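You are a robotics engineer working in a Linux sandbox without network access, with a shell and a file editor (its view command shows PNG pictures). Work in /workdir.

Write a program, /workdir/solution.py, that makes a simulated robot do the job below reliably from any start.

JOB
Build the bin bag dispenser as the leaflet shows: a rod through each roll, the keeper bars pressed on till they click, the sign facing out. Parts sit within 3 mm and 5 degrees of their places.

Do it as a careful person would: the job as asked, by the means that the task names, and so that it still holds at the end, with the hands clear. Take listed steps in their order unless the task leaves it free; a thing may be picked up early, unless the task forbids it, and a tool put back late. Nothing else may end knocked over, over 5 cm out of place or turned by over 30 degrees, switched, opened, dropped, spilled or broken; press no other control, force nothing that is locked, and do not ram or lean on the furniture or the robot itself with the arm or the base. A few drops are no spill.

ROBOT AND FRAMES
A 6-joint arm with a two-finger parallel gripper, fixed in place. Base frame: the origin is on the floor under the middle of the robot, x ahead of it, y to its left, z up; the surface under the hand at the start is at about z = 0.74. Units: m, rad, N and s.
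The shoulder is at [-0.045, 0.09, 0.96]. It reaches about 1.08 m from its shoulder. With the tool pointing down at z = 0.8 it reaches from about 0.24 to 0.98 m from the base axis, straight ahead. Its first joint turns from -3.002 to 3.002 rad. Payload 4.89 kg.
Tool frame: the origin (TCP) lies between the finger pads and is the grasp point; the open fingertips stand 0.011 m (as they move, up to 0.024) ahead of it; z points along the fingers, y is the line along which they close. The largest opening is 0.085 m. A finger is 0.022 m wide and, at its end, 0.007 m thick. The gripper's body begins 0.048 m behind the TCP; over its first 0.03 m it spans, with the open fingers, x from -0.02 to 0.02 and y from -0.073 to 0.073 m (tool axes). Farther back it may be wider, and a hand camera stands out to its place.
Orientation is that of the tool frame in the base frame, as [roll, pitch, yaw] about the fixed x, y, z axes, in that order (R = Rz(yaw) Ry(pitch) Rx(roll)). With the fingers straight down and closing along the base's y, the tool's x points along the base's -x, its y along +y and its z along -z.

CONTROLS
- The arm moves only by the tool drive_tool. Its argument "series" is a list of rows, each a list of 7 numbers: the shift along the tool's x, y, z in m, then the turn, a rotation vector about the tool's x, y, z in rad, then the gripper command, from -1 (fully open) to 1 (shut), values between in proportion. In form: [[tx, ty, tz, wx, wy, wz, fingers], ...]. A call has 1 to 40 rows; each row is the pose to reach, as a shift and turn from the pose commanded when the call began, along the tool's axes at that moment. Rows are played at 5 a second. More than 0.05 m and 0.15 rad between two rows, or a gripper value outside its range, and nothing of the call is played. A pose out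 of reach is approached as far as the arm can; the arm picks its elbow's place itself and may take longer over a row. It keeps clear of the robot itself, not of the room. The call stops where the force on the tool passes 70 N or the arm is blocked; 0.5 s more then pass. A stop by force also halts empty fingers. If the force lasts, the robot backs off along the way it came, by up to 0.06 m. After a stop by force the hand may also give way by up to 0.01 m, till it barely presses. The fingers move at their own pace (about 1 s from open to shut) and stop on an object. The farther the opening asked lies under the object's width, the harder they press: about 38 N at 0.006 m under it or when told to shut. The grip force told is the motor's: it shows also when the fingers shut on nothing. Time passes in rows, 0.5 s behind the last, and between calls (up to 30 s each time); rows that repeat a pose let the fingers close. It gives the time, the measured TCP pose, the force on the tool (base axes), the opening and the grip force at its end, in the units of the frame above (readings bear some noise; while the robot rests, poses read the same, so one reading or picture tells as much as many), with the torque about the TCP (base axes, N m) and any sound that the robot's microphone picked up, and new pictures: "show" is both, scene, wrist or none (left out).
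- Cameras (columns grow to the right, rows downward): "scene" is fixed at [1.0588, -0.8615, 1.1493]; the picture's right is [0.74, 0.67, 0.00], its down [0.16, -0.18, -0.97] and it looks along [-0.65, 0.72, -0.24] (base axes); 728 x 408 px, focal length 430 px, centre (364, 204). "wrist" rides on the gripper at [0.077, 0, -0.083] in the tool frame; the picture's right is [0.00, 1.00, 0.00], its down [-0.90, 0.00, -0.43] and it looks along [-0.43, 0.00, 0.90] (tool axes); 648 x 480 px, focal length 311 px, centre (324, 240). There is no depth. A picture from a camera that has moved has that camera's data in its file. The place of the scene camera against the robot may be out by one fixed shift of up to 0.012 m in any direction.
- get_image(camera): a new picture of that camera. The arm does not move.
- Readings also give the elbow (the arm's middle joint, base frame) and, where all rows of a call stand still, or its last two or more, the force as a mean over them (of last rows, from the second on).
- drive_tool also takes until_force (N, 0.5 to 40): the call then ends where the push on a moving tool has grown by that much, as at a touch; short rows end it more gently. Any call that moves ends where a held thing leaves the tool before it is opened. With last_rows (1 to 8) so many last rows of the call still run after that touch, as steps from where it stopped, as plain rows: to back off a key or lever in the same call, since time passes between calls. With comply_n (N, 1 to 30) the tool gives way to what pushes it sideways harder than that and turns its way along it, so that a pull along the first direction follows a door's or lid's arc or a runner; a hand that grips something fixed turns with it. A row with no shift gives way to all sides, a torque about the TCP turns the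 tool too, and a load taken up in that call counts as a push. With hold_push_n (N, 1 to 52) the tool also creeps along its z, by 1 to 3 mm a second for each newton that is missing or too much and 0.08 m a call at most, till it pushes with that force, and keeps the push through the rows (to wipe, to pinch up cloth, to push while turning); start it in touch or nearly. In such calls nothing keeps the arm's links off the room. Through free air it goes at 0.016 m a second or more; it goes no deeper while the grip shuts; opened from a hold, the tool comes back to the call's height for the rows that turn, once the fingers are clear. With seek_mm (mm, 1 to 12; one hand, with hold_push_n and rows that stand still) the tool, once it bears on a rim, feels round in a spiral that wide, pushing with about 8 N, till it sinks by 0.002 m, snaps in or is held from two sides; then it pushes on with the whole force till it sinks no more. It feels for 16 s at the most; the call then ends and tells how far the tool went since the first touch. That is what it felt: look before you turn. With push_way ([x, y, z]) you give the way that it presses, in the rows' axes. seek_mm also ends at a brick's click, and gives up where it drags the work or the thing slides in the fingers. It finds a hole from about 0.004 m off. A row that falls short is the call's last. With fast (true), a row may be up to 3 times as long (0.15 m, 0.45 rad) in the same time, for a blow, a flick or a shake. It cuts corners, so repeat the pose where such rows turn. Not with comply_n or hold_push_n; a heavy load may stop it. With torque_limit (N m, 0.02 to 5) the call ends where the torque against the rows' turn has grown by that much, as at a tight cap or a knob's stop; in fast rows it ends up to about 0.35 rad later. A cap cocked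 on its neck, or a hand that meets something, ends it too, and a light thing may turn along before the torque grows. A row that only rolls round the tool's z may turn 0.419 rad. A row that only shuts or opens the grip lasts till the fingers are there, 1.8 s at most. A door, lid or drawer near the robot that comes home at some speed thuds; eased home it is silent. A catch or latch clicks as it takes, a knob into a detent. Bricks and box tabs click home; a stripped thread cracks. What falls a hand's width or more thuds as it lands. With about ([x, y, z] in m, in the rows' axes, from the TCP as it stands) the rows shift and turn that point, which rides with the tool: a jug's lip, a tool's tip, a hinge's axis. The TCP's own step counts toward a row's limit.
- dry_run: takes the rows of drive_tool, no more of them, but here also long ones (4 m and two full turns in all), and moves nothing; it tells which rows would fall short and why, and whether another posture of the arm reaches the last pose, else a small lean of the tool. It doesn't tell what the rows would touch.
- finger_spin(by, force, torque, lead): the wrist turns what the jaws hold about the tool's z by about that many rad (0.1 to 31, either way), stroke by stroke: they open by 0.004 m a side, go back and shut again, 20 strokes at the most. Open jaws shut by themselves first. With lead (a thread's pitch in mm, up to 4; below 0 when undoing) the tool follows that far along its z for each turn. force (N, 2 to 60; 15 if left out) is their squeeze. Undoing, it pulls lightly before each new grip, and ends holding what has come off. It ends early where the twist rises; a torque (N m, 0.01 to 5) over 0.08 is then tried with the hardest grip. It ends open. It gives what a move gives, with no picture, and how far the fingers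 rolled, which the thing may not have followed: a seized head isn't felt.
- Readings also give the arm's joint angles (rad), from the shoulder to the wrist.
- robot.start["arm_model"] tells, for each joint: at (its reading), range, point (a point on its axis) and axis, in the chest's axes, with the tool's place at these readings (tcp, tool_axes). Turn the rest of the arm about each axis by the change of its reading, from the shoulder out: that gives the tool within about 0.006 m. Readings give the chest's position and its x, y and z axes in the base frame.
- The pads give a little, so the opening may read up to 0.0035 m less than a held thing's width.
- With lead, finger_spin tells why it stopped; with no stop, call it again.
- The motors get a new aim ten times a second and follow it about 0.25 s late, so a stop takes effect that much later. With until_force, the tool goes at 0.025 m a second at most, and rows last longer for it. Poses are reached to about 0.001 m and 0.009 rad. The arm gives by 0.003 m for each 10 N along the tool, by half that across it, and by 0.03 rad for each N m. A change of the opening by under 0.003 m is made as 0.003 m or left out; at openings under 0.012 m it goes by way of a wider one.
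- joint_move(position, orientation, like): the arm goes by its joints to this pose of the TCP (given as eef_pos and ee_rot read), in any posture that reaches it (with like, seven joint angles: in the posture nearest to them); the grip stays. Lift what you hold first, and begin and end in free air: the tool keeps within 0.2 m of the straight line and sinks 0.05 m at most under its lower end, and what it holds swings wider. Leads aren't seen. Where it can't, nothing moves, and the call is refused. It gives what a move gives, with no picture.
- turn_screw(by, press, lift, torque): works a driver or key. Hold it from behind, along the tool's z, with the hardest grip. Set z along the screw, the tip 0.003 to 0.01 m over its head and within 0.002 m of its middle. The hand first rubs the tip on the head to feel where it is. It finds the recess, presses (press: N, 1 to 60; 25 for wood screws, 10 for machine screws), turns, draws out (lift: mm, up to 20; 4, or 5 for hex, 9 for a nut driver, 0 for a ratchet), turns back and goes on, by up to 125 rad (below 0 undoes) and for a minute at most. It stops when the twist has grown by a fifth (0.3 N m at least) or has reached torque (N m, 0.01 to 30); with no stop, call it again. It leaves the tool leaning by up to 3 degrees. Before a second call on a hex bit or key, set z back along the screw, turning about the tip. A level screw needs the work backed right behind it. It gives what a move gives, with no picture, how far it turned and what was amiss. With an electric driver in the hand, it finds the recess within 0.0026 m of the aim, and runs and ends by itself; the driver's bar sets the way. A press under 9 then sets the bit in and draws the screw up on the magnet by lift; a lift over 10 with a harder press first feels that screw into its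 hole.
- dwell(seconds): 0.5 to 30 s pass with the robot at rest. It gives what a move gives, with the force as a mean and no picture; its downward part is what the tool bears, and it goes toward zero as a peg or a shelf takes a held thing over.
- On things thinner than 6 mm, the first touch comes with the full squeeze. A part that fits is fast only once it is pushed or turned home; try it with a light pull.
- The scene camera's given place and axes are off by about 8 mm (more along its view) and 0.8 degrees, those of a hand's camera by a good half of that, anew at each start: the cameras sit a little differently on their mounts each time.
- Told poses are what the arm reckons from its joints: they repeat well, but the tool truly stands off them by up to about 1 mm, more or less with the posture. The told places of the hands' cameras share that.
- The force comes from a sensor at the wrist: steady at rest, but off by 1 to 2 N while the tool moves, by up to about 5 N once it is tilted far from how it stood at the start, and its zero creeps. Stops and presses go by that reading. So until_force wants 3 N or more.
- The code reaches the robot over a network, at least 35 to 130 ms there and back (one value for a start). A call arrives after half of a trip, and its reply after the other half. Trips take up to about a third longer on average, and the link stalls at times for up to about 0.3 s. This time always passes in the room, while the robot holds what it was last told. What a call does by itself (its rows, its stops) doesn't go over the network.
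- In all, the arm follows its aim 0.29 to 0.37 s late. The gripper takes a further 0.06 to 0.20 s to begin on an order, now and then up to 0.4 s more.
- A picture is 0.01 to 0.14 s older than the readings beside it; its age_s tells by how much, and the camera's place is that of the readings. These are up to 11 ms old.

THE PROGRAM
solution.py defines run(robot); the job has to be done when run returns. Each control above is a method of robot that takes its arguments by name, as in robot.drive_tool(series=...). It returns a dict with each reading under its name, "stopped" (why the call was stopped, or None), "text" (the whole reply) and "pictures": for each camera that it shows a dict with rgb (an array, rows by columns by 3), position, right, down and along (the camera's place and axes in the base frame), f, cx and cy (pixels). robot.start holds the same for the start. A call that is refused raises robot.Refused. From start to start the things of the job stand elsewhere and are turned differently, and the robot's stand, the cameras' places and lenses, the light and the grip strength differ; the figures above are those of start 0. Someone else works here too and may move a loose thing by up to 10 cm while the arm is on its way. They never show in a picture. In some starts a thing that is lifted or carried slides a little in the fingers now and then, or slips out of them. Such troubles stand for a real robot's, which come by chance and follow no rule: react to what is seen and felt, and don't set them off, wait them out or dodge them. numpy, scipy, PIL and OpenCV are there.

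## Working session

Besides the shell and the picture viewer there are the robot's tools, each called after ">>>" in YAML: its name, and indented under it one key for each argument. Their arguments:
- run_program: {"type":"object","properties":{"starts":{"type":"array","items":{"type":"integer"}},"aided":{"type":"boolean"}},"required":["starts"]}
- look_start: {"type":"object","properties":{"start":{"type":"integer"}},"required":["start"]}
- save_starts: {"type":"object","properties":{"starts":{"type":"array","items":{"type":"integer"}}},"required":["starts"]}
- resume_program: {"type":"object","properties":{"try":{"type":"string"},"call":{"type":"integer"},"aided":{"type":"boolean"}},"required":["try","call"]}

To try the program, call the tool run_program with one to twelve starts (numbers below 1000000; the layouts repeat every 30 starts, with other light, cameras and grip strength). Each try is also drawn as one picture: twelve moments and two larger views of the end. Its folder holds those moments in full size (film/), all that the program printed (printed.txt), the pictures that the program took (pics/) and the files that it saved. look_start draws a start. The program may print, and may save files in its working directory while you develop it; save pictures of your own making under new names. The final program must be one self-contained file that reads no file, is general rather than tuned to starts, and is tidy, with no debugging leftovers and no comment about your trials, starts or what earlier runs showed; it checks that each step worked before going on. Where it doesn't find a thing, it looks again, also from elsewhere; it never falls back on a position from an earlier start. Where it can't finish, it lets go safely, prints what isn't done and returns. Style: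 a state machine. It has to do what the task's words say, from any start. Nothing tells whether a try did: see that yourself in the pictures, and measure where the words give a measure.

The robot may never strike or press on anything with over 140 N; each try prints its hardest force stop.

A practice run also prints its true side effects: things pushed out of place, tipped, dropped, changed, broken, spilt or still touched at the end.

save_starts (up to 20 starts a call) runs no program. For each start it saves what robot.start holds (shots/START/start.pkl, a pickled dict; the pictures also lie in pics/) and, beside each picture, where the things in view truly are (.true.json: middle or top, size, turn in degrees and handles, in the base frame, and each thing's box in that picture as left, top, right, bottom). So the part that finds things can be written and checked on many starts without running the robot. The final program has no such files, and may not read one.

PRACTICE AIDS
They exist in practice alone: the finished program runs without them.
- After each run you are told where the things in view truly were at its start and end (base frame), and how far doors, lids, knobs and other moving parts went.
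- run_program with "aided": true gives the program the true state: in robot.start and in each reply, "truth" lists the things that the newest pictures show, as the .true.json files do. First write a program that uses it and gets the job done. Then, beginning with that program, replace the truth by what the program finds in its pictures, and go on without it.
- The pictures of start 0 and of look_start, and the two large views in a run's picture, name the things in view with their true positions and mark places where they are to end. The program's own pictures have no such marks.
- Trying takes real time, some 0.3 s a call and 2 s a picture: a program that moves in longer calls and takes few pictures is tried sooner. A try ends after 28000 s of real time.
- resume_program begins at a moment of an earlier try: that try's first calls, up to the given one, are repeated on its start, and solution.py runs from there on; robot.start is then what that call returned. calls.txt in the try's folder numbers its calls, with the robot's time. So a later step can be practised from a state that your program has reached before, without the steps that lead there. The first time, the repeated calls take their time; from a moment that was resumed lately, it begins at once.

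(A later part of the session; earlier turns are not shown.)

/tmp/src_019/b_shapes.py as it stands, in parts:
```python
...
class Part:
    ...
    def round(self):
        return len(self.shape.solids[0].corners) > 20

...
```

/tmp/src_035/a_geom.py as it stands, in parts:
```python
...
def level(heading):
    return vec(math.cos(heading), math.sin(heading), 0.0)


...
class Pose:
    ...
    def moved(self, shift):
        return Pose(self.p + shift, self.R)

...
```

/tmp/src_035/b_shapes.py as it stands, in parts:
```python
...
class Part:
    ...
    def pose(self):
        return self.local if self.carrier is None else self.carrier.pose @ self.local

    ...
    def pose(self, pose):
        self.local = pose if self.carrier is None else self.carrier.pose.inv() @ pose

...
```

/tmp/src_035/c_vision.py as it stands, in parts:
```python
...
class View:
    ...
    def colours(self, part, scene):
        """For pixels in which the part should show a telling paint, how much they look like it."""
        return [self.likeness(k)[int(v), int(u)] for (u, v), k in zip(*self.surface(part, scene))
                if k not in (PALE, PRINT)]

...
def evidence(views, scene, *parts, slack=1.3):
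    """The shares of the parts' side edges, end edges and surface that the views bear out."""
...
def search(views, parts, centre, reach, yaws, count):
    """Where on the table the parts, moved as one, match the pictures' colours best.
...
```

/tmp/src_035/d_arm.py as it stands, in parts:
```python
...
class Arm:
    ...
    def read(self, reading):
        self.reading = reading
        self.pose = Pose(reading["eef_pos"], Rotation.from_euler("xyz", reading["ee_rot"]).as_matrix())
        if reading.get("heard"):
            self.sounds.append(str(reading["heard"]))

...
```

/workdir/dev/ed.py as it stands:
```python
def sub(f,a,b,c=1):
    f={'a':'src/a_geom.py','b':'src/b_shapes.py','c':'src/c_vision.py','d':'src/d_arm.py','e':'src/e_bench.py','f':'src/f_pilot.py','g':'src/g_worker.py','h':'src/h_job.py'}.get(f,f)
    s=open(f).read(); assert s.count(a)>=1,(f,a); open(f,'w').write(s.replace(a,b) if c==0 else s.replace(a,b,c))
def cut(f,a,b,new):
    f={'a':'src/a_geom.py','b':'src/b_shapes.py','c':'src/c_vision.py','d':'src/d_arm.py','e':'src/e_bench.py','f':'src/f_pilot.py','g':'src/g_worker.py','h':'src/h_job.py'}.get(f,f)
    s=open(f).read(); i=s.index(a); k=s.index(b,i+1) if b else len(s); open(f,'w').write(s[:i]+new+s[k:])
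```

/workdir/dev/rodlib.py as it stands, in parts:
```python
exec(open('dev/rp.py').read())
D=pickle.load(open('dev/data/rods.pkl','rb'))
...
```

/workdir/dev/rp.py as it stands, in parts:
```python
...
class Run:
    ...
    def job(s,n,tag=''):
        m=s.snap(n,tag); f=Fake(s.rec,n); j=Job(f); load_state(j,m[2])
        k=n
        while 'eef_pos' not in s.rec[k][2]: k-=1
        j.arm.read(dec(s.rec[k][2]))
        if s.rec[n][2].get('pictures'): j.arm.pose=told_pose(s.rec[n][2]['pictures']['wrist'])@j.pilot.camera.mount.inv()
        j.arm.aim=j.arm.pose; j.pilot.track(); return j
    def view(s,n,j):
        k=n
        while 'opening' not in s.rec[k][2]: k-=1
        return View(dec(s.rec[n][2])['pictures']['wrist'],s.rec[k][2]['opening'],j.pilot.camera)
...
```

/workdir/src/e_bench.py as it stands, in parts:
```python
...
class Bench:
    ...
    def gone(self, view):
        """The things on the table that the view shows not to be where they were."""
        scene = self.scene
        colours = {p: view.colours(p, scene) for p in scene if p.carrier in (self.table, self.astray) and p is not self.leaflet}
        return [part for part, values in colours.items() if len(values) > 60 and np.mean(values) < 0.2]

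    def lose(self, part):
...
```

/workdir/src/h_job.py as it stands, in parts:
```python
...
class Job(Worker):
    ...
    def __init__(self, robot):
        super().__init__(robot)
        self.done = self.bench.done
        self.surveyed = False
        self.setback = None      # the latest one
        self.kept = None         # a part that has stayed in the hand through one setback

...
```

```bash
cd /workdir; sed -n 330,608p src/c_vision.py
```

```text
            if calibrate:
                rates[:, -6:] = np.column_stack([-pull, -np.cross(local, pull)])
            shift, trust = edges.strongest()
            blocks.append((rates, shift[:, None], weight * trust[:, None], edges.shifts, weight * edges.merits()))
        rates, strongest, trust, shifts, merits = (np.concatenate(b) for b in zip(*blocks))
        spread[ends[-1]] = min(0.3, (0.5 * trust.sum() + 1e-9) ** -0.5)
        gone, still = np.zeros(len(spread)), np.zeros(len(spread))
        gone[:ends[-1]] = np.concatenate([f.moved[f.free] for f in freedoms])
        _, change = settle(rates, strongest, trust, spread, gone, still, reach / np.array([1, 2, 4, 6, 6]))
        if reach <= NARROW[0]:
            tries = [settle(rates, shifts, merits, spread, gone, start, (1.2, 0.8, 0.6, 0.6)) for start in (still, change)]
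            _, change = max(tries, key=lambda result: result[0])
        for k, freedom in enumerate(freedoms):
            freedom.step(change[ends[k]:ends[k + 1]])
        if calibrate:
            camera.error = camera.error @ Pose(change[-6:-3], turn(change[-3:]))


def align(view, scene, part, frame, shifts, turns):
    """Tries every pair of a shift and a turn (in the axes of `frame`) on a part, and makes the likeliest one."""
    edges = Edges(view, part, scene, 45)
    local, best = frame.inv() @ edges.points, (-math.inf, Pose())
    for rotvec in turns:
        merit = edges.support(frame @ (local @ turn(rotvec).T + shifts[:, None]))
        merit -= 20 * np.linalg.norm(shifts, axis=1) + np.linalg.norm(rotvec)
        if merit.max() > best[0]:
            best = merit.max(), Pose(shifts[merit.argmax()], turn(rotvec))
    part.pose = frame @ best[1] @ frame.inv() @ part.pose


class HeldRod:
    """Finds how a rod sits in the fingers, however far it has swung, by how well its outline lies on edges.

    A guess is the middle of the end next to the camera and a point of the axis between the pads, in the tool frame.
    """

    def __init__(self, view, rod):
        self.view, self.eye = view, rod.carrier.pose.inv() @ view.pose
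        self.slopes = np.dstack([*np.gradient(np.log(view.shades[0] + 0.05))[::-1], view.clear]).astype(np.float32)
        way = -rod.local.R[:, 1] * np.sign(rod.local.R[0, 1])
        behind = (rod.local.p - 0.012 * UP) @ way
        self.grip, self.stub = (rod.local.p - behind * way) * (1, 0, 1), ROD_HALF - behind
        self.across = np.cross(EYE[1], way)

    def on_edges(self, points, tangents):
        """For each row of points, how clearly edges run through them along the tangents."""
        pixels, ahead = (self.view.camera.project(self.eye.inv() @ p)[0] for p in (points, points + 1e-3 * tangents))
        u, v = unit(ahead - pixels + 1e-9).transpose(2, 0, 1)
        du, dv, shown = View.sample(self.slopes, pixels).transpose(2, 0, 1)
        clearness = (np.abs(du * v - dv * u) - np.abs(du * u + dv * v)) / (np.hypot(du, dv) + 0.02)
        return (shown * clearness + 0.25 * (1 - shown)).mean(1)

    def merit(self, ends, grips, detail=2):
        def arc(along, radius, angles):
            rim = np.cos(angles)[:, None] * side + np.sin(angles)[:, None] * up
            return self.on_edges(ends + along * way + radius * rim, np.cross(way, rim))

        def sides(first, last, count):
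            axis = ends + np.geomspace(first, last, count)[:, None] * way + ROD_R * sine * up
            return sum(self.on_edges(axis + s * ROD_R * np.sqrt(1 - sine ** 2) * side, way) for s in BOTH_WAYS) / 2

        merit = -0.02 * (((grips - self.grip) / (0.005, 0.0007, 0.005)) ** 2).sum(-1)
        merit -= 0.02 * ((np.linalg.norm(grips - ends, axis=1) - self.stub) / 0.004) ** 2
        ends, way = ends[:, None], unit(grips - ends)[:, None]
        sight = np.cross(way, np.cross(self.eye.p - ends, way))
        up, side = unit(sight), np.cross(way, unit(sight))
        sine = np.minimum(ROD_R / np.linalg.norm(sight, axis=2, keepdims=True), 0.9)
        merit += arc(0, ROD_END_R, np.linspace(0, 2 * math.pi, 16 * detail, endpoint=False)) + sides(0.005, 0.065, 10 * detail)
        if detail > 1:
            merit += 0.5 * sides(0.11, 0.23, 12) + 0.4 * arc(2 * ROD_HALF - 0.003, ROD_R, np.linspace(0.5, math.pi - 0.5, 7))
        return np.where((way[:, 0, 2] > 0.34) & (way[:, 0, 2] < 0.85), merit, -1)

    def seeds(self):
        pixels = np.mgrid[-100:101:2.0, -160:280:2.0].reshape(2, -1).T + (self.view.camera.centre[0], 0)
        rays = self.view.rays(pixels) @ self.view.pose.R @ self.eye.R.T
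        ends = (self.eye.p + rays[:, None] * np.geomspace(0.035, 0.11, 26)[:, None]).reshape(-1, 3)
        ends = ends[(np.abs(np.linalg.norm(ends - self.grip, axis=1) - self.stub) < 0.016) & (np.abs(ends[:, 1]) < 0.004)]
        merit = np.concatenate([self.merit(some, self.grip + 0 * some, 1) for some in np.array_split(ends, 8)])
        guesses = product(ends[np.argsort(-merit)[:40]], self.grip + np.outer(np.arange(-5, 6) * 0.002, self.across))
        return np.array(list(guesses)).transpose(1, 0, 2)

    def best(self):
        """The merit and the pose in the hand of the best guess that a random climb from the seeds ends in."""
        chance, (ends, grips) = np.random.default_rng(0), self.seeds()
        merit = self.merit(ends, grips)
        for stride in 0.001 * 0.975 ** np.arange(60):
            a, b, c, d, e = chance.normal(size=(5, len(ends), 1)) * (chance.random((5, len(ends), 1)) < 0.4) * stride
            sight = unit(ends - self.eye.p)
            new_ends = ends + 1.5 * a * sight + 0.3 * b * EYE[1] + 0.4 * c * np.cross(sight, EYE[1])
            new_grips = grips + d * self.across + 0.3 * e * EYE[1]
            better = (new := self.merit(new_ends, new_grips)) > merit
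            ends[better], grips[better], merit[better] = new_ends[better], new_grips[better], new[better]
        k = merit.argmax()
        way = unit(grips[k] - ends[k])
        return merit[k], upright(Pose(ends[k] + ROD_HALF * way, np.outer(way, EYE[1])), -UP)


Evidence = namedtuple("Evidence", "sides ends colour")


def evidence(views, scene, *parts, slack=1.3):
    """The shares of the parts' side edges, end edges and surface that the views bear out."""
    hits, endwise, colours = [], [], []
    for view, part in product(views, parts):
        edges = Edges(view, part, scene, slack + 1.7)
        shift, trust = edges.strongest()
        hits.append((trust > 0.2) & (np.abs(shift) < slack))
        endwise.append(edges.endwise)
        colours += view.colours(part, scene)
    hits, endwise = np.concatenate(hits), np.concatenate(endwise)
    sides = hits[~endwise] if (~endwise).sum() >= 8 else hits
    return Evidence(sides.sum() / max(len(sides), 8), hits[endwise].sum() / max(endwise.sum(), 3),
                    sum(colours) / max(len(colours), 10))


def search(views, parts, centre, reach, yaws, count):
    """Where on the table the parts, moved as one, match the pictures' colours best.

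    Returns motions that map present poses to found ones, the best first.
    """
    cell = 0.004
    frame = flat(*parts[0].centre[:2], 0, parts[0].pose.yaw)
    corners = frame.inv() @ np.vstack([p.pose @ p.shape.corners for p in parts])
    size = int(np.linalg.norm(corners[:, :2], axis=1).max() / cell) + 4
    line = np.arange(-size, size + 0.1, 0.5) * cell
    spots = np.stack(np.meshgrid(line, line, [2.0]), -1).reshape(-1, 3)
    depth, paint, _ = cast(parts, frame @ spots, np.tile(-UP, (len(spots), 1)))
    away, nearest = distance_transform_edt((paint == NOTHING).reshape(len(line), -1), return_indices=True)
    spots[:, 2] = 2.0 - depth.reshape(away.shape)[tuple(nearest)].ravel()
    rim = ((away > 2) & (away < 7)).ravel()
    use = ((paint != NOTHING) | rim) & (paint != STEEL) & (paint != PRINT)
    spots, paint = spots[use], paint[use]
    zone = (spots[:, 1] > corners[:, 1].max() - 0.015) * 1 - (spots[:, 1] < corners[:, 1].min() + 0.015)
    telling = set(paint) - {NOTHING, PALE, WHITE, BORE}
    unlike = {view: 1 - np.max([view.likeness(k) for k in telling], axis=0) for view in views}

    line = np.arange(-size - int(reach / cell), size + int(reach / cell) + 1) * cell
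    ground = np.stack(np.meshgrid(line + centre[0], line + centre[1]), -1)
    tier, layers = np.round(spots[:, 2] / max(0.01, np.ptp(spots[:, 2]) / 8)), []
    for kind, height in sorted(set(zip(paint, tier))):
        members = (paint == kind) & (tier == height)
        if members.sum() < 9:
            continue
        plane = np.dstack([ground, np.full(ground.shape[:2], spots[members, 2].mean())])
        total, seen = 0.08, 0.2
        for view in views:
            alike = view.likeness(kind) if kind != NOTHING else unlike[view]
            pixels, _ = view.project(plane)
            clear = view.sample(view.clear, pixels)
            total, seen = total + view.sample(alike, pixels) * clear, seen + clear
        layers += [((kind, z), spots[members & (zone == z), :2], (total / seen).astype(np.float32))
                   for z in (-1, 0, 1) if (members & (zone == z)).sum() > 8]

    best, best_yaw = 0.0, 0.0
    for yaw in yaws:
        sums, counts = {}, Counter()
        for key, members, image in layers:
            cells = np.round(members @ turn(UP * yaw)[:2, :2].T / cell).astype(int).clip(-size, size) + size
            stamp = np.zeros((2 * size + 1, 2 * size + 1), np.float32)
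            np.add.at(stamp, (cells[:, 1], cells[:, 0]), 1)
            sums[key] = sums.get(key, 0) + cv2.matchTemplate(image, stamp, cv2.TM_CCORR)
            counts[key] += len(members)
        score = np.mean([np.log(np.maximum(sums[k] / counts[k], 0) + 0.03) for k in sums], axis=0) + 10
        best_yaw, best = np.where(score > best, yaw, best_yaw), np.maximum(score, best)

    found = []
    for _ in range(count):
        i, j = np.unravel_index(best.argmax(), best.shape)
        found.append(flat(*ground[i + size, j + size], 0, best_yaw[i, j]) @ frame.inv())
        best[max(i - 6, 0):i + 7, max(j - 6, 0):j + 7] = 0
    return found


def front_edge(views):
    """The straight line at which the dark floor gives way to the table, as a pose whose x axis points inwards."""
    def step_up(heading):
        spots = flat(0, 0, TABLE_Z, heading) @ np.stack(np.meshgrid(ahead, aside, [0.0], indexing="ij"), -1)[:, :, 0]
        total, seen = 0.0, 20.0
        for view in views:
            pixels, depth = view.project(spots)
            light, clear = np.log(view.sample(view.shades[0], pixels) + 0.05), view.sample(view.clear, pixels) * (depth > 0.05)
            both = clear[2:] * clear[:-2]
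            total, seen = total + (np.clip(light[2:] - light[:-2], -0.4, 0.4) * both).sum(1), seen + both.sum(1)
        return (total / seen).max(), ahead[(total / seen).argmax() + 1], heading

    ahead, aside = np.arange(0.15, 0.75, 0.004), np.arange(-0.6, 0.6, 0.03)
    _, distance, heading = max(map(step_up, np.radians(np.arange(0, 90, 0.5))))
    return flat(0, 0, TABLE_Z, heading) @ Pose((distance, 0, 0))


class Hunt:
    """Looks for a long part in any pose, by patches of its colour that the known things do not account for.

    Poses are given as arrays of the part's middles and axes.
    """

    def __init__(self, views, scene, part):
        self.views, self.part = views, part
        self.images = [self.image_of(view, scene) for view in views]
        length, rim = part.shape.half[1], 0.008
        middle, tips = np.linspace(-0.8, 0.8, 13) * length, length - vec(0.004, 0.009, 0.015)
        steel = part.shape.paints[0] == STEEL        # it shows only by the glint along its top
        across, self.lift = ([0], 0.75 * ROD_R * UP) if steel else ([-0.75, 0, 0.75], 0.0)
        groups = [(0.6, product(middle, across, [0]))]
        for s in (-1, 1):
            groups += [(0.2, product(s * tips, across, [0])), (-0.3, product(middle, [s], [s * rim])),
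                       (-0.15, product(s * (length + rim * vec(0.6, 1.2)), across, [0]))]
        groups = [(share, list(spots)) for share, spots in groups]
        self.spots = np.vstack([spots for _, spots in groups])
        self.shares = np.concatenate([[share / len(spots)] * len(spots) for share, spots in groups])

    def image_of(self, view, scene):
        """For each pixel: how much it looks like the part, whether that tells anything, and the scene's distance."""
        rows, columns = view.camera.size
        pixels = np.mgrid[1:columns:3.0, 1:rows:3.0].T
        depth, paint, _ = cast(scene, view.pose.p, view.rays(pixels.reshape(-1, 2)))
        own = self.part.shape.paints[0]
        rivals = [own, BOARD, PRINT] + [STEEL, WHITE, BLUE, GREEN, BLACK, BORE] * (own in (STEEL, WHITE, BLACK))
        depth, taken = (cv2.resize(a.reshape(pixels.shape[:2]).astype(np.float32), (columns, rows),
                                   interpolation=cv2.INTER_NEAREST) for a in (depth.clip(0, 9), np.isin(paint, rivals)))
        alike = view.standing_out(own)
        telling = view.clear * (1 - alike * cv2.dilate(taken, np.ones((5, 5), np.uint8)))
        return np.dstack([alike * telling, telling, depth]).astype(np.float32)

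    def merit(self, p, R, images=None, least=0.7):
        """How well each pose fills a patch in every view; `least` is the share of the part that has to show."""
        half, total = self.part.shape.half * (1, 0, 1), 0.0
        p = p + self.lift
        for view, image in zip(self.views, images or self.images):
            side = np.cross(R[:, :, 1], p - view.pose.p)
            side /= np.linalg.norm(side, axis=1, keepdims=True)
            corner = half * np.sign(np.einsum("nij,ni->nj", R, side))
            across = side * half[0] if self.part.round else np.einsum("nij,nj->ni", R, corner)
            points = p[:, None] + self.spots @ np.stack([R[:, :, 1], across, side], 1)
            alike, telling, depth = view.sample(image, view.project(points)[0]).transpose(2, 0, 1)
            shown = np.linalg.norm(points - view.pose.p, axis=2) < depth + 0.006
            total += (alike * shown) @ self.shares / np.maximum((telling * shown) @ self.shares.clip(0), least)
        return total / len(self.views)

    def merit_of(self, poses, least=0.7):
        return self.merit(np.array([q @ self.part.shape.middle for q in poses]), np.array([q.R for q in poses]), least=least)

    def seeds(self, centre, reach, chance):
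        """Poses through pairs of places that look like the part in all views."""
        places = np.r_[centre[:2], TABLE_Z] + chance.uniform((-reach, -reach, 0), (reach, reach, 0.11), (600, 500, 3))
        votes = 0.0
        for view, image in zip(self.views, self.images):
            alike, telling, _ = view.sample(image, view.project(places)[0]).transpose(2, 0, 1)
            votes += alike - 0.6 * telling
        places = places.reshape(-1, 3)[np.argsort(-votes.ravel() - 0.2 * chance.random(votes.size))[:3000]]
        a, b = places[chance.integers(len(places), size=(2, 100000))]
        apart = np.linalg.norm(a - b, axis=1) / self.part.shape.half[1]
        a, b = (q[(apart > 0.7) & (apart < 2)][:6000] for q in (a, b))
        y = (a - b) / np.linalg.norm(a - b, axis=1, keepdims=True)
        x = np.cross(y, chance.normal(size=y.shape))
        x /= np.linalg.norm(x, axis=1, keepdims=True)
        return (a + b) / 2, np.stack([x, y, np.cross(x, y)], 2)

    def poses(self, centre, reach, count):
        """The likeliest poses, unlike each other, that a random climb from the seeds ends in."""
        chance, half = np.random.default_rng(0), self.part.shape.half
        p, R = self.seeds(centre, reach, chance)
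        for blur, stride, keep in ((4, 0.012, 600), (2, 0.005, 300), (0.8, 0.002, 150)) if len(p) else ():
            images = [np.dstack([cv2.GaussianBlur(image[..., :2], (0, 0), blur), image[..., 2]]) for image in self.images]
            merit = self.merit(p, R, images)
            p, R, merit = (a[np.argsort(-merit)[:keep]] for a in (p, R, merit))
            for _ in range(90):
                step = chance.normal(size=(len(p), 6)) * (chance.random((len(p), 6)) < 0.5) * stride
                new_R = R @ Rotation.from_rotvec(step[:, 3:] / (half[1], 0.02, half[1])).as_matrix()
                new_p = p + np.einsum("nij,nj->ni", R, step[:, :3])
                under = np.abs(new_R[:, 2, 1]) * half[1] + half[0] if self.part.round else np.abs(new_R[:, 2]) @ half
                new_p[:, 2] = np.maximum(new_p[:, 2], TABLE_Z + under)
                new = self.merit(new_p, new_R, images)
                p[new > merit], R[new > merit], merit = new_p[new > merit], new_R[new > merit], np.maximum(merit, new)
        found = []
        for k in np.argsort(-merit) if len(p) else ():
            if all(np.linalg.norm(p[k] - q.p) > 0.012 or abs(R[k][:, 1] @ q.R[:, 1]) < 0.98 for q in found):
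                found.append(Pose(p[k], R[k]))
        return [pose @ Pose(-self.part.shape.middle) for pose in found[:count]]
```

```bash
cd /workdir; cat > /tmp/t2.py <<'E'
exec(open('dev/rp.py').read())
import collections
rng=np.random.default_rng(0)
rows=[]
for d in sorted(glob.glob('runs/03[45]_*')):
    r=d.split('/')[1].replace('start','')
    R=Run(r)
    done=set()
    for n,tag,st in R.models:
        if not tag.startswith('seen') or n in done or not R.rec[n][2].get('pictures') or not st['surveyed']: continue
        done.add(n)
        j=R.job(n,'seen'); v=R.view(n,j); b=j.bench
        for p in b.scene:
            if p.carrier is b.table and p is not b.leaflet:
                c=v.colours(p,b.scene)
                if len(c)>60 and np.mean(c)<0.35:
                    e=evidence([v],b.scene,p,slack=2.0)
                    rows.append(('still',r,n,p.name,len(c),round(float(np.mean(c)),2),round(e.sides,2),round(e.ends,2)))
                if len(c)>60 and rng.random()<0.1:
                    q=p.local; p.pose=p.pose.moved(level(rng.uniform(0,7))*rng.uniform(0.04,0.1))
                    c=v.colours(p,b.scene)
                    if len(c)>60 and np.mean(c)<0.2:
                        e=evidence([v],b.scene,p,slack=2.0)
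                        rows.append(('moved',r,n,p.name,len(c),round(float(np.mean(c)),2),round(e.sides,2),round(e.ends,2)))
                    p.local=q
for x in rows:
    if x[0]=='still': print(*x)
m=np.array([x[6] for x in rows if x[0]=='moved']); print(len(m),np.percentile(m,[50,75,90,95,100]))
E
time python /tmp/t2.py
```

```text
still 034_139 190 rod rest 301 0.22 0.56 0.54
still 034_139 281 rod rest 512 0.34 0.87 0.82
130 [0.     0.0775 0.182  0.3155 0.67  ]
real	3m12.057s
user	3m11.134s
sys	0m0.735s
```

```bash
cd /workdir; python - <<'E'
exec(open('dev/ed.py').read())
sub('e','''        return [part for part, values in colours.items() if len(values) > 60 and np.mean(values) < 0.2]''',
'''        return [part for part, values in colours.items()
                if len(values) > 60 and np.mean(values) < 0.2 and evidence([view], scene, part, slack=2.0).sides < 0.35]''')
E
ls runs/035_start133 runs/035_start133/pics | head -30; cat runs/035_start133/printed.txt | head -20; grep -l "left the tool" runs/0[23]*/log.txt | tr '\n' ' '; cat dev/stat.py
```

```text
runs/035_start133:
calls.txt
film
film.png
log.txt
pics
printed.txt
rec.pkl
solution.py

runs/035_start133/pics:
000_scene.json
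000_scene.png
000_wrist.json
000_wrist.png
002_wrist.json
002_wrist.png
004_wrist.json
004_wrist.png
007_wrist.json
007_wrist.png
009_wrist.json
009_wrist.png
012_wrist.json
012_wrist.png
014_wrist.json
014_wrist.png
017_wrist.json
017_wrist.png
019_wrist.json
Setback while trying to stand a side plate in its channel: the part has slipped out of the fingers.
Setback while trying to stand a fallen part on its end: no longer in its place: rod rest.
Setback while trying to stand a fallen part on its end: no longer in its place: rod rest.
Setback while trying to stand a fallen part on its end: the part has slipped out of the fingers.
Setback while trying to stand a side plate in its channel: the side plate has not been found.
Setback while trying to stand a side plate in its channel: the side plate has not been found.
Setback while trying to stand a side plate in its channel: the side plate has not been found.
Setback while trying to stand a side plate in its channel: the side plate has not been found.
Setback while trying to stand a side plate in its channel: no longer in its place: side plate.
Setback while trying to stand a side plate in its channel: the side plate has not been found.
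Setback while trying to stand a side plate in its channel: no longer in its place: side plate.
Setback while trying to stand a side plate in its channel: no longer in its place: side plate.
Setback while trying to get clear and look again: the arm was held up on its way.
Setback while trying to get clear and look again: the arm was held up on its way.
Setback while trying to get clear and look again: the arm was held up on its way.
Setback while trying to get clear and look again: the arm was held up on its way.
Setback while trying to get clear and look again: the arm was held up on its way.
Setback while trying to get clear and look again: the arm was held up on its way.
Setback while trying to get clear and look again: the arm was held up on its way.
Setback while trying to get clear and look again: the arm was held up on its way.
runs/022_start13/log.txt runs/022_start14/log.txt runs/022_start8/log.txt runs/024_start15/log.txt runs/025_start13/log.txt runs/025_start21/log.txt runs/026_start11/log.txt runs/027_start0/log.txt runs/027_start29/log.txt runs/028_start20/log.txt runs/028_start24/log.txt runs/029_start13/log.txt runs/033_start11/log.txt runs/033_start15/log.txt runs/033_start18/log.txt runs/033_start19/log.txt runs/034_start134/log.txt runs/034_start139/log.txt runs/035_start123/log.txt runs/035_start131/log.txt runs/035_start133/log.txt """dev/stat.py RUN.. : error statistics from logs"""
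import sys,re,glob,numpy as np
E={}
for r in sys.argv[1:]:
    for f in sorted(glob.glob(f'/workdir/runs/{int(r):03d}_start*/log.txt')):
        for l in open(f):
            m=re.match(r'\s+(seen|one|load)#(\d+) ([a-z ]+?) (True|\d).*err \[(.*)\]',l)
            if m: E.setdefault((m[1],m[3].split()[-1]),[]).append([float(x) for x in m[5].split(',')])
            m=re.match(r'\s+glint#\d+ (\S+) at.*err \[(.*)\]',l)
            if m: E.setdefault(('glint','none' if m[1]=='None' else 'ok'),[]).append([0,float(m[2].split(',')[1])+(0 if m[1]=='None' else float(m[1])),0])
for k,v in sorted(E.items()): v=np.array(v); print(k,len(v),'mean',v.mean(0).round(1),'sd',v.std(0).round(1),'p95',np.percentile(abs(v),95,axis=0).round(1),'max',abs(v).max(0).round(1))
```

```bash
cd /workdir; cat src/a_geom.py src/b_shapes.py
```

```text
import math
from collections import Counter, namedtuple
from enum import Enum
from functools import cached_property, lru_cache
from itertools import islice, product

import cv2
import numpy as np
from scipy.ndimage import distance_transform_edt
from scipy.spatial.transform import Rotation

UP = np.array([0.0, 0.0, 1.0])
EYE = np.eye(3)
BOTH_WAYS = (1, -1)


# ---------------------------------------------------------------- geometry

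def vec(*values):
    return np.array(values, float)


def unit(v):
    return np.asarray(v, float) / np.linalg.norm(v, axis=-1, keepdims=True)


def level(heading):
    return vec(math.cos(heading), math.sin(heading), 0.0)


def heading_of(v):
    return math.atan2(v[1], v[0])


def wrap(angle):
    return (angle + math.pi) % (2 * math.pi) - math.pi


def turn(rotvec):
    return cv2.Rodrigues(np.asarray(rotvec, float))[0]


def rotvec_of(R):
    return Rotation.from_matrix(R).as_rotvec()


class Pose:
    """A rigid transform; `a @ b` chains two of them (keeping the axes square) or maps points."""

    def __init__(self, p=(0, 0, 0), R=EYE):
        self.p, self.R = np.array(p, float), np.array(R, float)

    def __matmul__(self, other):
        if isinstance(other, Pose):
            R = self.R @ other.R
            return Pose(self.p + self.R @ other.p, R @ (1.5 * EYE - 0.5 * R.T @ R))
        return np.asarray(other, float) @ self.R.T + self.p

    def inv(self):
        return Pose(-self.R.T @ self.p, self.R.T)

    def moved(self, shift):
        return Pose(self.p + shift, self.R)

    def at_height(self, z):
        return Pose((self.p[0], self.p[1], z), self.R)

    @property
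    def yaw(self):
        return heading_of(self.R[:, 0])


def flat(x, y, z, yaw=0.0):
    return Pose((x, y, z), turn(UP * yaw))


def turned_round(pose, way):
    return pose @ flat(0, 0, 0, 0 if way > 0 else math.pi)


def tilted(pose, tilt):
    return pose @ Pose(R=turn((0, tilt, 0)))


def upright(pose, up=UP):
    """The pose turned about its y axis till its z axis is as near to `up` as can be."""
    y = pose.R[:, 1]
    x = unit(np.cross(y, up))
    return Pose(pose.p, np.column_stack([x, y, np.cross(x, y)]))


def hand_axes(heading, lean=0.0):
    """Tool axes with the fingers down, leaning towards `heading`, the camera behind them."""
    ahead = level(heading)
    z = ahead * math.sin(lean) - UP * math.cos(lean)
    x = -ahead * math.cos(lean) - UP * math.sin(lean)
    return np.column_stack([x, np.cross(z, x), z])


FINGER_HALF = 0.0114     # half the width of a finger, near its tip


def tips_ahead(opening):
    """How far the fingertips stand ahead of the TCP at this opening."""
    return math.sqrt(0.0575 ** 2 - (opening / 2 - 0.0057) ** 2) - 0.033


# ---------------------------------------------------------------- what the parts look like

NOTHING, PALE, SLATE, WOOD, ORANGE, STEEL, WHITE, BLUE, GREEN, BLACK, BORE, BOARD, PRINT = range(13)

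# Typical colour of each paint, with the table's grey at 1.
COLOURS = np.array([[1.0, 1.0, 1.0], [1.0, 1.0, 1.0], [0.42, 0.48, 0.55], [0.80, 0.55, 0.28],
                    [1.30, 0.62, 0.28], [1.05, 1.05, 1.05], [1.35, 1.35, 1.30], [0.20, 0.50, 1.00],
                    [0.32, 0.78, 0.30], [0.16, 0.16, 0.17], [0.15, 0.09, 0.05], [1.45, 1.45, 1.42],
                    [1.0, 1.0, 1.0]])

# The bands (from, to, softness) of lightness, redness and blueness in which each paint shows.
GREY = (-0.12, 0.14, 0.08), (-0.22, 0.15, 0.1)
BANDS = {PALE: ((0.6, 9, 0.15), *GREY),
         WHITE: ((0.7, 9, 0.2), *GREY),
         BOARD: ((1.12, 9, 0.2), *GREY),
         STEEL: ((-1, 9, 0.1), *GREY),
         SLATE: ((0.04, 0.78, 0.1), (-0.4, 0.03, 0.08), (-0.05, 0.38, 0.08)),
         WOOD: ((0.08, 1.3, 0.05), (0.17, 0.6, 0.08), (-1.2, -0.22, 0.1)),
         ORANGE: ((0.25, 9, 0.1), (0.52, 9, 0.14), (-9, -0.2, 0.1)),
         BLUE: ((-1, 9, 0.1), (-9, -0.2, 0.1), (0.32, 9, 0.12)),
         GREEN: ((-1, 9, 0.1), (-9, -0.25, 0.1), (-9, -0.2, 0.1)),
         BLACK: ((-1, 0.5, 0.15), (-0.15, 0.18, 0.1), (-0.2, 0.2, 0.1)),
         BORE: ((-1, 0.45, 0.15), (-0.1, 9, 0.1))}
PLAIN_SLATE = (0.04, 1.1, 0.1), (-0.25, -0.035, 0.03), (0.0, 0.2, 0.04)

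# How far the edges of each paint are told by tint alone, and not by lightness.
BY_TINT = np.array([{WOOD: 0.6, ORANGE: 0.95}.get(paint, 0.3) for paint in range(len(COLOURS))])

TABLE_Z = 0.74
TABLE_DEPTH = 0.595      # from its front edge to the wall
FLOOR = 0.008            # thickness of the base
CHANNEL_X = 0.095        # the side plates stand this far from the base's middle
CHANNEL_TOP = 0.024
SIGN_SLOT_Y = -0.124
SIGN_SLOT_TOP = 0.018
PLATE_H = 0.066
NOTCH_PITCH = 0.072
NOTCH_FLOOR = 0.042
SIGN_H, SIGN_HALF = 0.036, 0.075
KEEPER_H = 0.0165
KEEPER_SKIRT = 0.008     # how far a keeper bar sinks over its plate
ROD_R, ROD_END_R, ROD_HALF = 0.006, 0.0046, 0.118
ROLL_R, ROLL_HALF, BORE_R = 0.0256, 0.082, 0.0105
RACK_FLOOR, RACK_PITCH, RIB_TOP = 0.006, 0.045, 0.020
CRADLE_Z = 0.0418        # height of the axis of a roll that lies between two ribs of the rack
REST_PITCH, REST_ROD_Z = 0.040, 0.020
ROD_Z = FLOOR + NOTCH_FLOOR + ROD_R
ROLL_SAG = BORE_R - ROD_R


class Solid:
    """A convex outline (anticlockwise, in the two axes after `axis`) drawn out along `axis`, and scaled at its ends."""

    def __init__(self, outline, axis, lo, hi, paint, scales=(1, 1)):
        low, high = (np.roll(np.column_stack([np.full(len(outline), float(end)), np.multiply(outline, scale)]), axis, 1)
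                     for end, scale in zip((lo, hi), scales))
        normals, along = np.cross(np.roll(low, -1, axis=0) - low, high - low), EYE[axis]
        normals /= np.linalg.norm(normals, axis=1, keepdims=True)
        self.paint = paint
        self.corners = np.vstack([low, high])
        self.normals = np.vstack([normals, along, -along])
        self.offsets = np.r_[(normals * low).sum(1), hi, -lo]
        self.edges = []
        for i, normal in enumerate(normals):
            j = (i + 1) % len(normals)
            self.edges += [(low[i], low[j], normal, -along), (high[i], high[j], normal, along),
                           (low[i], high[i], normals[i - 1], normal)]

    def entry(self, origin, rays):
        """Distance along each ray at which it enters (infinite where it misses), and the normal there."""
        rate = rays @ self.normals.T
        rate[np.abs(rate) < 1e-12] = 1e-12
        t = (self.offsets - origin @ self.normals.T) / rate
        entries = np.where(rate < 0, t, -np.inf)
        enter, leave = entries.max(1), np.where(rate > 0, t, np.inf).min(1)
        return np.where((enter < leave) & (enter > 0), enter, np.inf), self.normals[entries.argmax(1)]

    def gap(self, points):
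        return (points @ self.normals.T - self.offsets).max(1)


def box(x, y, z, paint):
    (x0, x1), (y0, y1) = sorted(x), sorted(y)
    return Solid([(x0, y0), (x1, y0), (x1, y1), (x0, y1)], 2, *z, paint)


def barrel(radius, lo, hi, paint, sides, axis=1, scales=(1, 1)):
    angles = 2 * np.pi * (np.arange(sides) + 0.5) / sides
    return Solid(radius * np.column_stack([np.cos(angles), np.sin(angles)]), axis, lo, hi, paint, scales)


def chamfered(radius, half, length, end_radius, paint, sides):
    scale = end_radius / radius
    return [barrel(radius, *span(half - length), paint, sides),
            barrel(radius, -half, length - half, paint, sides, scales=(scale, 1)),
            barrel(radius, half - length, half, paint, sides, scales=(1, scale))]


def span(half, middle=0.0):
    return middle - half, middle + half


class Shape:
    """Solids, with sample points along their edges. Long parts lie along their y axis."""

    def __init__(self, solids):
        self.solids = solids
        self.corners = np.vstack([s.corners for s in solids])
        self.lo, self.hi = self.corners.min(0), self.corners.max(0)
        self.middle, self.half = (self.lo + self.hi) / 2, (self.hi - self.lo) / 2
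        self.radius = np.linalg.norm(self.corners - self.middle, axis=1).max()
        rows = []
        for solid in solids:
            for a, b, face1, face2 in solid.edges:
                length = np.linalg.norm(b - a)
                if length < 0.0017:
                    continue
                count = 1 if length < 0.0035 else max(3, int(length / (0.003 if length < 0.04 else 0.006)))
                trim = min(0.0012 / length, 0.3)
                for s in trim + (1 - 2 * trim) * (np.arange(count) + 0.5) / count:
                    rows.append(np.r_[a + s * (b - a), (b - a) / length, face1, face2, solid.paint])
        rows = np.array(rows)
        self.points, self.tangents, self.face1, self.face2 = (rows[:, i:i + 3] for i in (0, 3, 6, 9))
        self.paints = rows[:, 12].astype(int)
        self.probes = np.vstack([self.corners, self.points, [s.corners.mean(0) for s in solids]])

    def gap(self, points, limit):
        """How near the points come to this shape, as far as that is under `limit`."""
        points = points[((points > self.lo - limit) & (points < self.hi + limit)).all(1)]
        return min(limit, *(s.gap(points).min() for s in self.solids)) if len(points) else limit


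def base_shape():
    solids = [box(span(0.112), span(0.124, -0.010), (0, FLOOR), PALE),
              box(span(0.0795), span(0.0063, SIGN_SLOT_Y), (FLOOR, SIGN_SLOT_TOP), SLATE)]
    solids += [box(span(0.0083, x), span(0.1094), (FLOOR, CHANNEL_TOP), SLATE) for x in span(CHANNEL_X)]
    return Shape(solids)


def plate_shape():
    half, foot, bevel, notch = 0.105, 0.002, 0.003, 0.0065
    body = [(foot - half, 0), (half - foot, 0), (half, foot), (half, NOTCH_FLOOR), (-half, NOTCH_FLOOR), (-half, foot)]
    cuts = [-half] + [y + s * notch for y in (-NOTCH_PITCH, 0, NOTCH_PITCH) for s in (-1, 1)] + [half]
    widths = [bevel] + [0.004] * 6 + [bevel]
    teeth = [[(a, NOTCH_FLOOR), (b, NOTCH_FLOOR), (b, PLATE_H - bevel), (b - wb, PLATE_H), (a + wa, PLATE_H),
              (a, PLATE_H - bevel)] for a, b, wa, wb in zip(cuts[::2], cuts[1::2], widths[::2], widths[1::2])]
    return Shape([Solid(outline, 0, *span(0.003), SLATE) for outline in [body] + teeth])


def sign_shape():
    """The print is on the side towards -x, with its blue field towards -y."""
    return Shape([box(span(0.002), span(SIGN_HALF), (0, SIGN_H), WHITE),
                  box((-0.00205, -0.002), span(0.0725), (0.002, SIGN_H - 0.002), PRINT)])


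def rack_shape():
    solids = [box(span(0.063), span(0.085), (0, RACK_FLOOR), WOOD)]
    for x, slot in ((-RACK_PITCH, 0.0034), (0.0, 0.0034), (RACK_PITCH, 0.0024)):
        solids += [box((x + s * slot, x + s * (slot + 0.006)), span(0.06), (RACK_FLOOR, RIB_TOP), WOOD)
                   for s in (-1, 1)]
    return Shape(solids)


def rest_shape():
    solids = [box((0.05 * s, 0.06 * s), span(0.06), (0, 0.006), WOOD) for s in (-1, 1)]
    for y in span(0.066):
        solids.append(box(span(0.06), span(0.006, y), (0, REST_ROD_Z - ROD_R), WOOD))
        solids += [box((a * s, b * s), span(0.006, y), (REST_ROD_Z - ROD_R, 0.022), WOOD)
                   for a, b in ((0.007, 0.033), (0.047, 0.06)) for s in (-1, 1)]
    return Shape(solids)


def roll_shape(paint):
    return Shape(chamfered(ROLL_R, ROLL_HALF, 0.001, ROLL_R - 0.001, paint, 28) +
                 [barrel(0.0124, *span(ROLL_HALF + 1e-4), WOOD, 20), barrel(BORE_R, *span(ROLL_HALF + 2e-4), BORE, 20)])


def rod_shape():
    return Shape(chamfered(ROD_R + 0.0001, ROD_HALF, 0.003, ROD_END_R, STEEL, 14))


def keeper_shape():
    return Shape([box(span(0.008), span(0.1095), (0, KEEPER_H), ORANGE)])


def leaflet_shape():
    """A board on a stand; its lower edge runs along x, and it leans back along y."""
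    return Shape([Solid([(0, 0.002), (0.003, 0), (0.155, 0.263), (0.152, 0.265)], 0, *span(0.21), BOARD),
                  Solid([(0.01, 0), (0.15, 0), (0.15, 0.245)], 0, *span(0.15), PRINT)])


@lru_cache(None)
def hand_shape(millimetres):
    """Fingers, links, body and camera in the tool frame, at an opening of so many millimetres."""
    tip, inner = tips_ahead(millimetres / 1000), millimetres / 2000
    finger = [(inner, tip), (inner, tip - 0.057), (inner + 0.031, tip - 0.057), (inner + 0.031, tip - 0.047),
              (inner + 0.008, tip)]
    links = [(0.008, -0.095), (0.07, -0.095), (max(0.058, inner + 0.031), -0.065), (inner + 0.031, tip - 0.047),
             (inner + 0.004, tip - 0.04), (0.007, -0.075)]
    solids = []
    for outline, half in ((finger, 0.0115), (links, 0.02)):
        solids.append(Solid(outline, 0, *span(half), PRINT))
        solids.append(Solid([(-y, z) for y, z in reversed(outline)], 0, *span(half), PRINT))
    solids.append(box(span(0.02), span(0.03), (-0.078, -0.05), PRINT))
    solids.append(barrel(0.042, -0.24, -0.078, PRINT, 12, axis=2))
    solids.append(box((-0.059, -0.03), span(0.024), (-0.13, -0.084), PRINT))
    solids.append(box((0.04, 0.102), span(0.022), (-0.122, -0.082), PRINT))
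    return Shape(solids)


def pads_shape(opening):
    """The dark rubber of the two pads in the tool frame, and the fingers behind it."""
    tip, inner = tips_ahead(opening), opening / 2 + 0.0002
    outline = [(tip - 0.034, -0.011), (tip - 0.004, -0.011), (tip, -0.006), (tip, 0.005), (tip - 0.004, 0.011),
               (tip - 0.034, 0.011)]
    solids = []
    for s in (-1, 1):
        solids += [Solid(outline, 1, *sorted((s * inner, s * (inner + 0.002))), BLACK),
                   Solid(outline, 1, *sorted((s * (inner + 0.002), s * (inner + 0.007))), PRINT),
                   box(span(0.02), (s * (inner - 0.01), s * (inner + 0.01)), (-0.06, tip - 0.034), PRINT)]
    return Shape(solids)


class Part:
    """A thing whose pose is kept relative to the thing that carries it.

    `width` is what the fingers span when they take it the usual way. When it is lost, its `berths` (where it last
    stood and where it was to go, each a carrier and a pose on it) and its `home` are the first places to look in.
    """

    def __init__(self, name, shape, carrier=None, local=Pose(), width=0.0):
        self.name, self.shape, self.width = name, shape, width
        self.carrier, self.local = carrier, local
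        self.round = shape is not None and len(shape.solids[0].corners) > 20
        self.lost, self.tumbled = False, False
        self.home, self.berths = (carrier, local), []

    @property
    def pose(self):
        return self.local if self.carrier is None else self.carrier.pose @ self.local

    @pose.setter
    def pose(self, pose):
        self.local = pose if self.carrier is None else self.carrier.pose.inv() @ pose

    @property
    def centre(self):
        return self.pose @ self.shape.middle

    @property
    def known(self):
        return not self.lost and (self.carrier is None or self.carrier.known)

    @property
    def threaded(self):
        return self.round and self.carrier.round

    @property
    def on_end(self):
        return abs(self.pose.R[2, 1]) > 0.7

    def flipped(self, *rotvec):
        """The pose after a turn about its own middle and axes."""
        return self.pose @ Pose(self.shape.middle, turn(rotvec)) @ Pose(-self.shape.middle)

    def width_along(self, way):
        """How thick it is along this one of its own directions."""
        return self.width if self.round else 2 * self.shape.half[np.abs(way).argmax()]

    def put_on(self, carrier, pose=None):
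        self.carrier, self.pose = carrier, pose or self.pose

    def goes_with(self, other):
        return self is other or (self.carrier is not None and self.carrier.goes_with(other))

    def gap(self, other, limit):
        """How near two parts come, as far as that is under `limit`."""
        there = other.pose.inv() @ self.pose
        if np.linalg.norm(there @ self.shape.middle - other.shape.middle) > self.shape.radius + other.shape.radius + limit:
            return limit
        return min(other.shape.gap(there @ self.shape.probes, limit), self.shape.gap(there.inv() @ other.shape.probes, limit))


def cast(parts, origin, rays):
    """Distance to, paint of and normal of what each ray meets first."""
    depth, paint, facing = np.full(len(rays), np.inf), np.full(len(rays), NOTHING), np.zeros((len(rays), 3))
    origin = np.broadcast_to(origin, rays.shape)
    for part in parts:
        pose = part.pose
        start, way = pose.inv() @ origin, rays @ pose.R
        near = np.flatnonzero(np.linalg.norm(np.cross(part.shape.middle - start, way), axis=1) < part.shape.radius)
        for solid in part.shape.solids if len(near) else ():
            t, normal = solid.entry(start[near], way[near])
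            first = t < depth[near]
            hit = near[first]
            depth[hit], paint[hit], facing[hit] = t[first], solid.paint, normal[first] @ pose.R.T
    return depth, paint, facing
```

```bash
cd /workdir; python - <<'E'
import glob,re
tot=0
for f in sorted(glob.glob('runs/0[123]*/log.txt')):
    L=open(f).read().split('\n'); st=''; load=''
    for i,l in enumerate(L):
        if l.startswith('=='): st=l.split()[1]
        m=re.match(r'\s+load#\d+ ([a-z ]+?) \d',l)
        if m: load=m[1]
        if 'left the tool' in l:
            pos=re.search(r'\[([^\]]*)\]',l)[1]
            nxt=next((x for x in L[i:] if 'fallen#' in x or 'find#' in x),'')
            v=[x for x in L if x.startswith('VERDICT')]
            worst=max([float(x) for x in re.findall(r'[a-z] (\d+\.\d)',v[0])] or [-1]) if v else None
            print(f[5:-8],st,load,pos,'|',nxt.strip()[:70],'|',worst, 'inj' if any('DROP' in x for x in L) else '')
E
```

```text
012_start0 PLATE  0.4791, 0.2664, 0.8751 |  | None 
017_start0 PLATE  0.4787, 0.2661, 0.8449 |  | None 
018_start3 PLATE  0.5505, 0.4075, 0.8454 |  | None 
019_start0 PLATE side plate 0.3083, 0.4677, 1.0016 | fallen#42 side plate False table [0.336 0.49  0.77 ] [ 0.01 -0.    1.  | None 
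019_start3 THREAD blue roll 0.2637, 0.6866, 0.8039 | fallen#247 rod False green roll [0.463 0.568 0.797] [-0.  0.  1.] err  | None 
019_start3 KEEPER keeper bar 0.7049, 0.3704, 0.9795 | find#511 keeper bar True 100/100/87 [0.701 0.327 0.749] | None 
019_start7 HANG rod 0.5263, 0.3314, 0.8251 |  | None 
022_start13 LAY blue roll 0.3664, 0.7307, 1.0903 | find#106 blue roll False  [0.    0.    0.822] | None 
022_start14 KEEPER black roll 0.8247, 0.1061, 0.8295 | find#330 keeper bar True 95/100/81 [0.841 0.131 0.748] | None 
022_start8 HANG rod 0.569, 0.1824, 0.8239 | find#142 blue roll False  [0.    0.    0.821] | None 
024_start15 PLATE side plate 0.6656, 0.2134, 0.8751 | fallen#66 side plate True plate rack [0.693 0.236 0.78 ] [-0. -0.  1.] | 0.9 
025_start13 PLATE side plate 0.6231, 0.2633, 0.8448 | fallen#84 side plate True plate rack [0.645 0.289 0.779] [ 0.01 -0.    | 2.3 
025_start21 LAY green roll 0.3023, 0.8558, 1.052 | find#172 green roll True 72/96/89 [0.308 0.877 0.822] | 1.5 
025_start21 SIGN sign 0.5719, 0.6365, 0.9063 | fallen#416 sign False heap [0.571 0.637 0.77 ] [ 0.   -0.01  1.  ] err | 1.5 
026_start11 PLATE side plate 0.4059, 0.4936, 1.0302 | fallen#66 side plate True heap [0.51  0.453 0.781] [ 0. -0.  1.] err [ | 817.9 
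026_start11 LAY black roll 0.1877, 0.5883, 1.0901 | find#272 black roll False  [0.    0.    0.822] | 817.9 
027_start0 PLATE side plate 0.5082, 0.2324, 0.8453 | fallen#65 side plate True plate rack [0.534 0.254 0.78 ] [-0. -0.  1.] | 1.3 
027_start29 KEEPER keeper bar 0.8344, 0.1806, 0.9344 | find#322 keeper bar True 100/100/74 [0.826 0.17  0.749] | 1.6 
028_start20 PLATE side plate 0.4663, 0.1509, 0.8449 | fallen#71 side plate True plate rack [0.494 0.17  0.779] [-0. -0.  1.] | 1.3 
028_start20 KEEPER black roll 0.7036, 0.1299, 0.8036 | find#389 keeper bar True 85/100/76 [0.732 0.148 0.749] | 1.3 
028_start24 PLATE side plate 0.6263, 0.2, 0.8451 | fallen#65 side plate True plate rack [0.649 0.225 0.779] [-0. -0.  1.] | 1.3 
029_start13 PLATE  0.5871, 0.291, 0.8445 | fallen#62 side plate True plate rack [0.61  0.316 0.779] [-0. -0.  1.] | 463.9 inj
029_start13 PLATE side plate 0.6228, 0.263, 0.8448 | fallen#103 side plate True plate rack [0.646 0.289 0.779] [-0. -0.  1. | 463.9 inj
033_start11 KEEPER keeper bar 0.7419, 0.2049, 0.8087 | find#218 keeper bar True 82/96/84 [0.704 0.159 0.748] | 417.3 inj
033_start15 KEEPER keeper bar 0.6841, 0.2538, 1.01 | find#164 keeper bar False  [0.    0.    0.749] | 434.4 inj
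033_start18 KEEPER keeper bar 0.802, 0.1599, 0.8045 | find#121 keeper bar True 100/100/78 [0.843 0.179 0.749] | 459.9 inj
033_start19 KEEPER side plate 0.8175, 0.2561, 0.8292 | find#133 keeper bar True 99/98/81 [0.798 0.235 0.748] | 430.2 inj
034_start134 HANG rod 0.6605, 0.2897, 0.8242 | find#324 black roll False  [0.    0.    0.823] | 424.0 
034_start139 PLATE side plate 0.6956, 0.324, 0.8451 | fallen#77 side plate True plate rack [0.719 0.344 0.779] [-0.  0.  1.] | 1.8 
035_start123 HANG green roll 0.6081, 0.4345, 0.9753 | find#234 green roll False  [0.    0.    0.823] | 1.8 
035_start131 LAY green roll 0.2578, 0.7241, 1.0902 | find#180 green roll True 74/94/89 [0.216 0.759 0.823] | 1.5 
035_start133 PLATE side plate 0.5487, 0.4975, 1.0199 | fallen#44 side plate True heap [0.584 0.466 0.768] [-1. -0.  0.] err [ | 805.0 
035_start133 PLATE side plate 0.4297, 0.4028, 1.0892 | fallen#117 side plate False heap [0.441 0.387 0.77 ] [-0.23  0.88 -0.4 | 805.0 
```

```bash
cd /workdir; dev/build.sh clean; awk 'length>122 {print FILENAME": "FNR": "length}' src/*.py | wc -l;  awk 'length>120' src/*.py | wc -l; awk 'length>125 {print FILENAME": "FNR": "length}' src/*.py; python -m pyflakes solution.py 2>&1 | head; python - <<'E'
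import ast,re,collections
s=open('solution.py').read(); t=ast.parse(s)
names=collections.Counter(re.findall(r'[A-Za-z_]\w*',s))
for n in ast.walk(t):
    if isinstance(n,(ast.FunctionDef,ast.ClassDef)) and names[n.name]<2: print('unused def',n.name)
    if isinstance(n,ast.Name) and isinstance(n.ctx,ast.Store) and names[n.id]<2: print('unused name',n.id)
    if isinstance(n,ast.Attribute) and isinstance(n.ctx,ast.Store) and names[n.attr]<2: print('unused attr',n.attr)
for f in ast.walk(t):
    if isinstance(f,ast.FunctionDef):
        st={n.id for n in ast.walk(f) if isinstance(n,ast.Name) and isinstance(n.ctx,ast.Store)}|{a.arg for a in f.args.args}
        ld={n.id for n in ast.walk(f) if isinstance(n,ast.Name) and isinstance(n.ctx,ast.Load)}
        if st-ld-{'_','self'}: print(f.name,st-ld)
E
sed -n 385,412p src/h_job.py
```

```text
2647 solution.py
24
32
src/b_shapes.py: 282: 126
src/c_vision.py: 241: 127
src/c_vision.py: 397: 127
src/c_vision.py: 510: 127
src/e_bench.py: 82: 126
src/e_bench.py: 147: 128
src/e_bench.py: 167: 128
src/g_worker.py: 290: 130
src/g_worker.py: 296: 126
src/h_job.py: 198: 130
src/h_job.py: 227: 129
src/h_job.py: 634: 126
python3.13: No module named pyflakes
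unused def __matmul__
        return holder, top - floor, stands

    def upend(self):
        """Stands a flat part on its end, where the fingers can change their grip for one on its upper edge."""
        bench = self.bench
        part = self.first_open([*bench.plates, bench.sign])
        holder, entry, stands = self.stands(part)

        def places():
            return [(cost, holder.pose @ stand) for cost, stand in stands]

        def onward(in_hand):
            return self.choose_place(in_hand, places(), part.width_along(in_hand.R[1]) + 0.01, [part])[0]

        if not self.pilot.load:
            self.take(part, self.choose_grip(part, self.end_grips(part), onward))
        self.insert(holder, places, entry, 10 if part in bench.plates else 5)
        part.put_on(bench.astray)
        return self.next_state()

    def shelves(self):
        return [(0, turned_round(self.bench.rack.pose @ flat(x, 0, RACK_FLOOR), way))
                for x, way in product((-RACK_PITCH, 0), BOTH_WAYS)]

    def shelve(self):
        """Turns the sign from its end onto its lower edge, as its slot has no room for a hand that leans."""
        bench, sign = self.bench, self.bench.sign
        _, grip = self.edge_grip(sign, self.shelves())
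```

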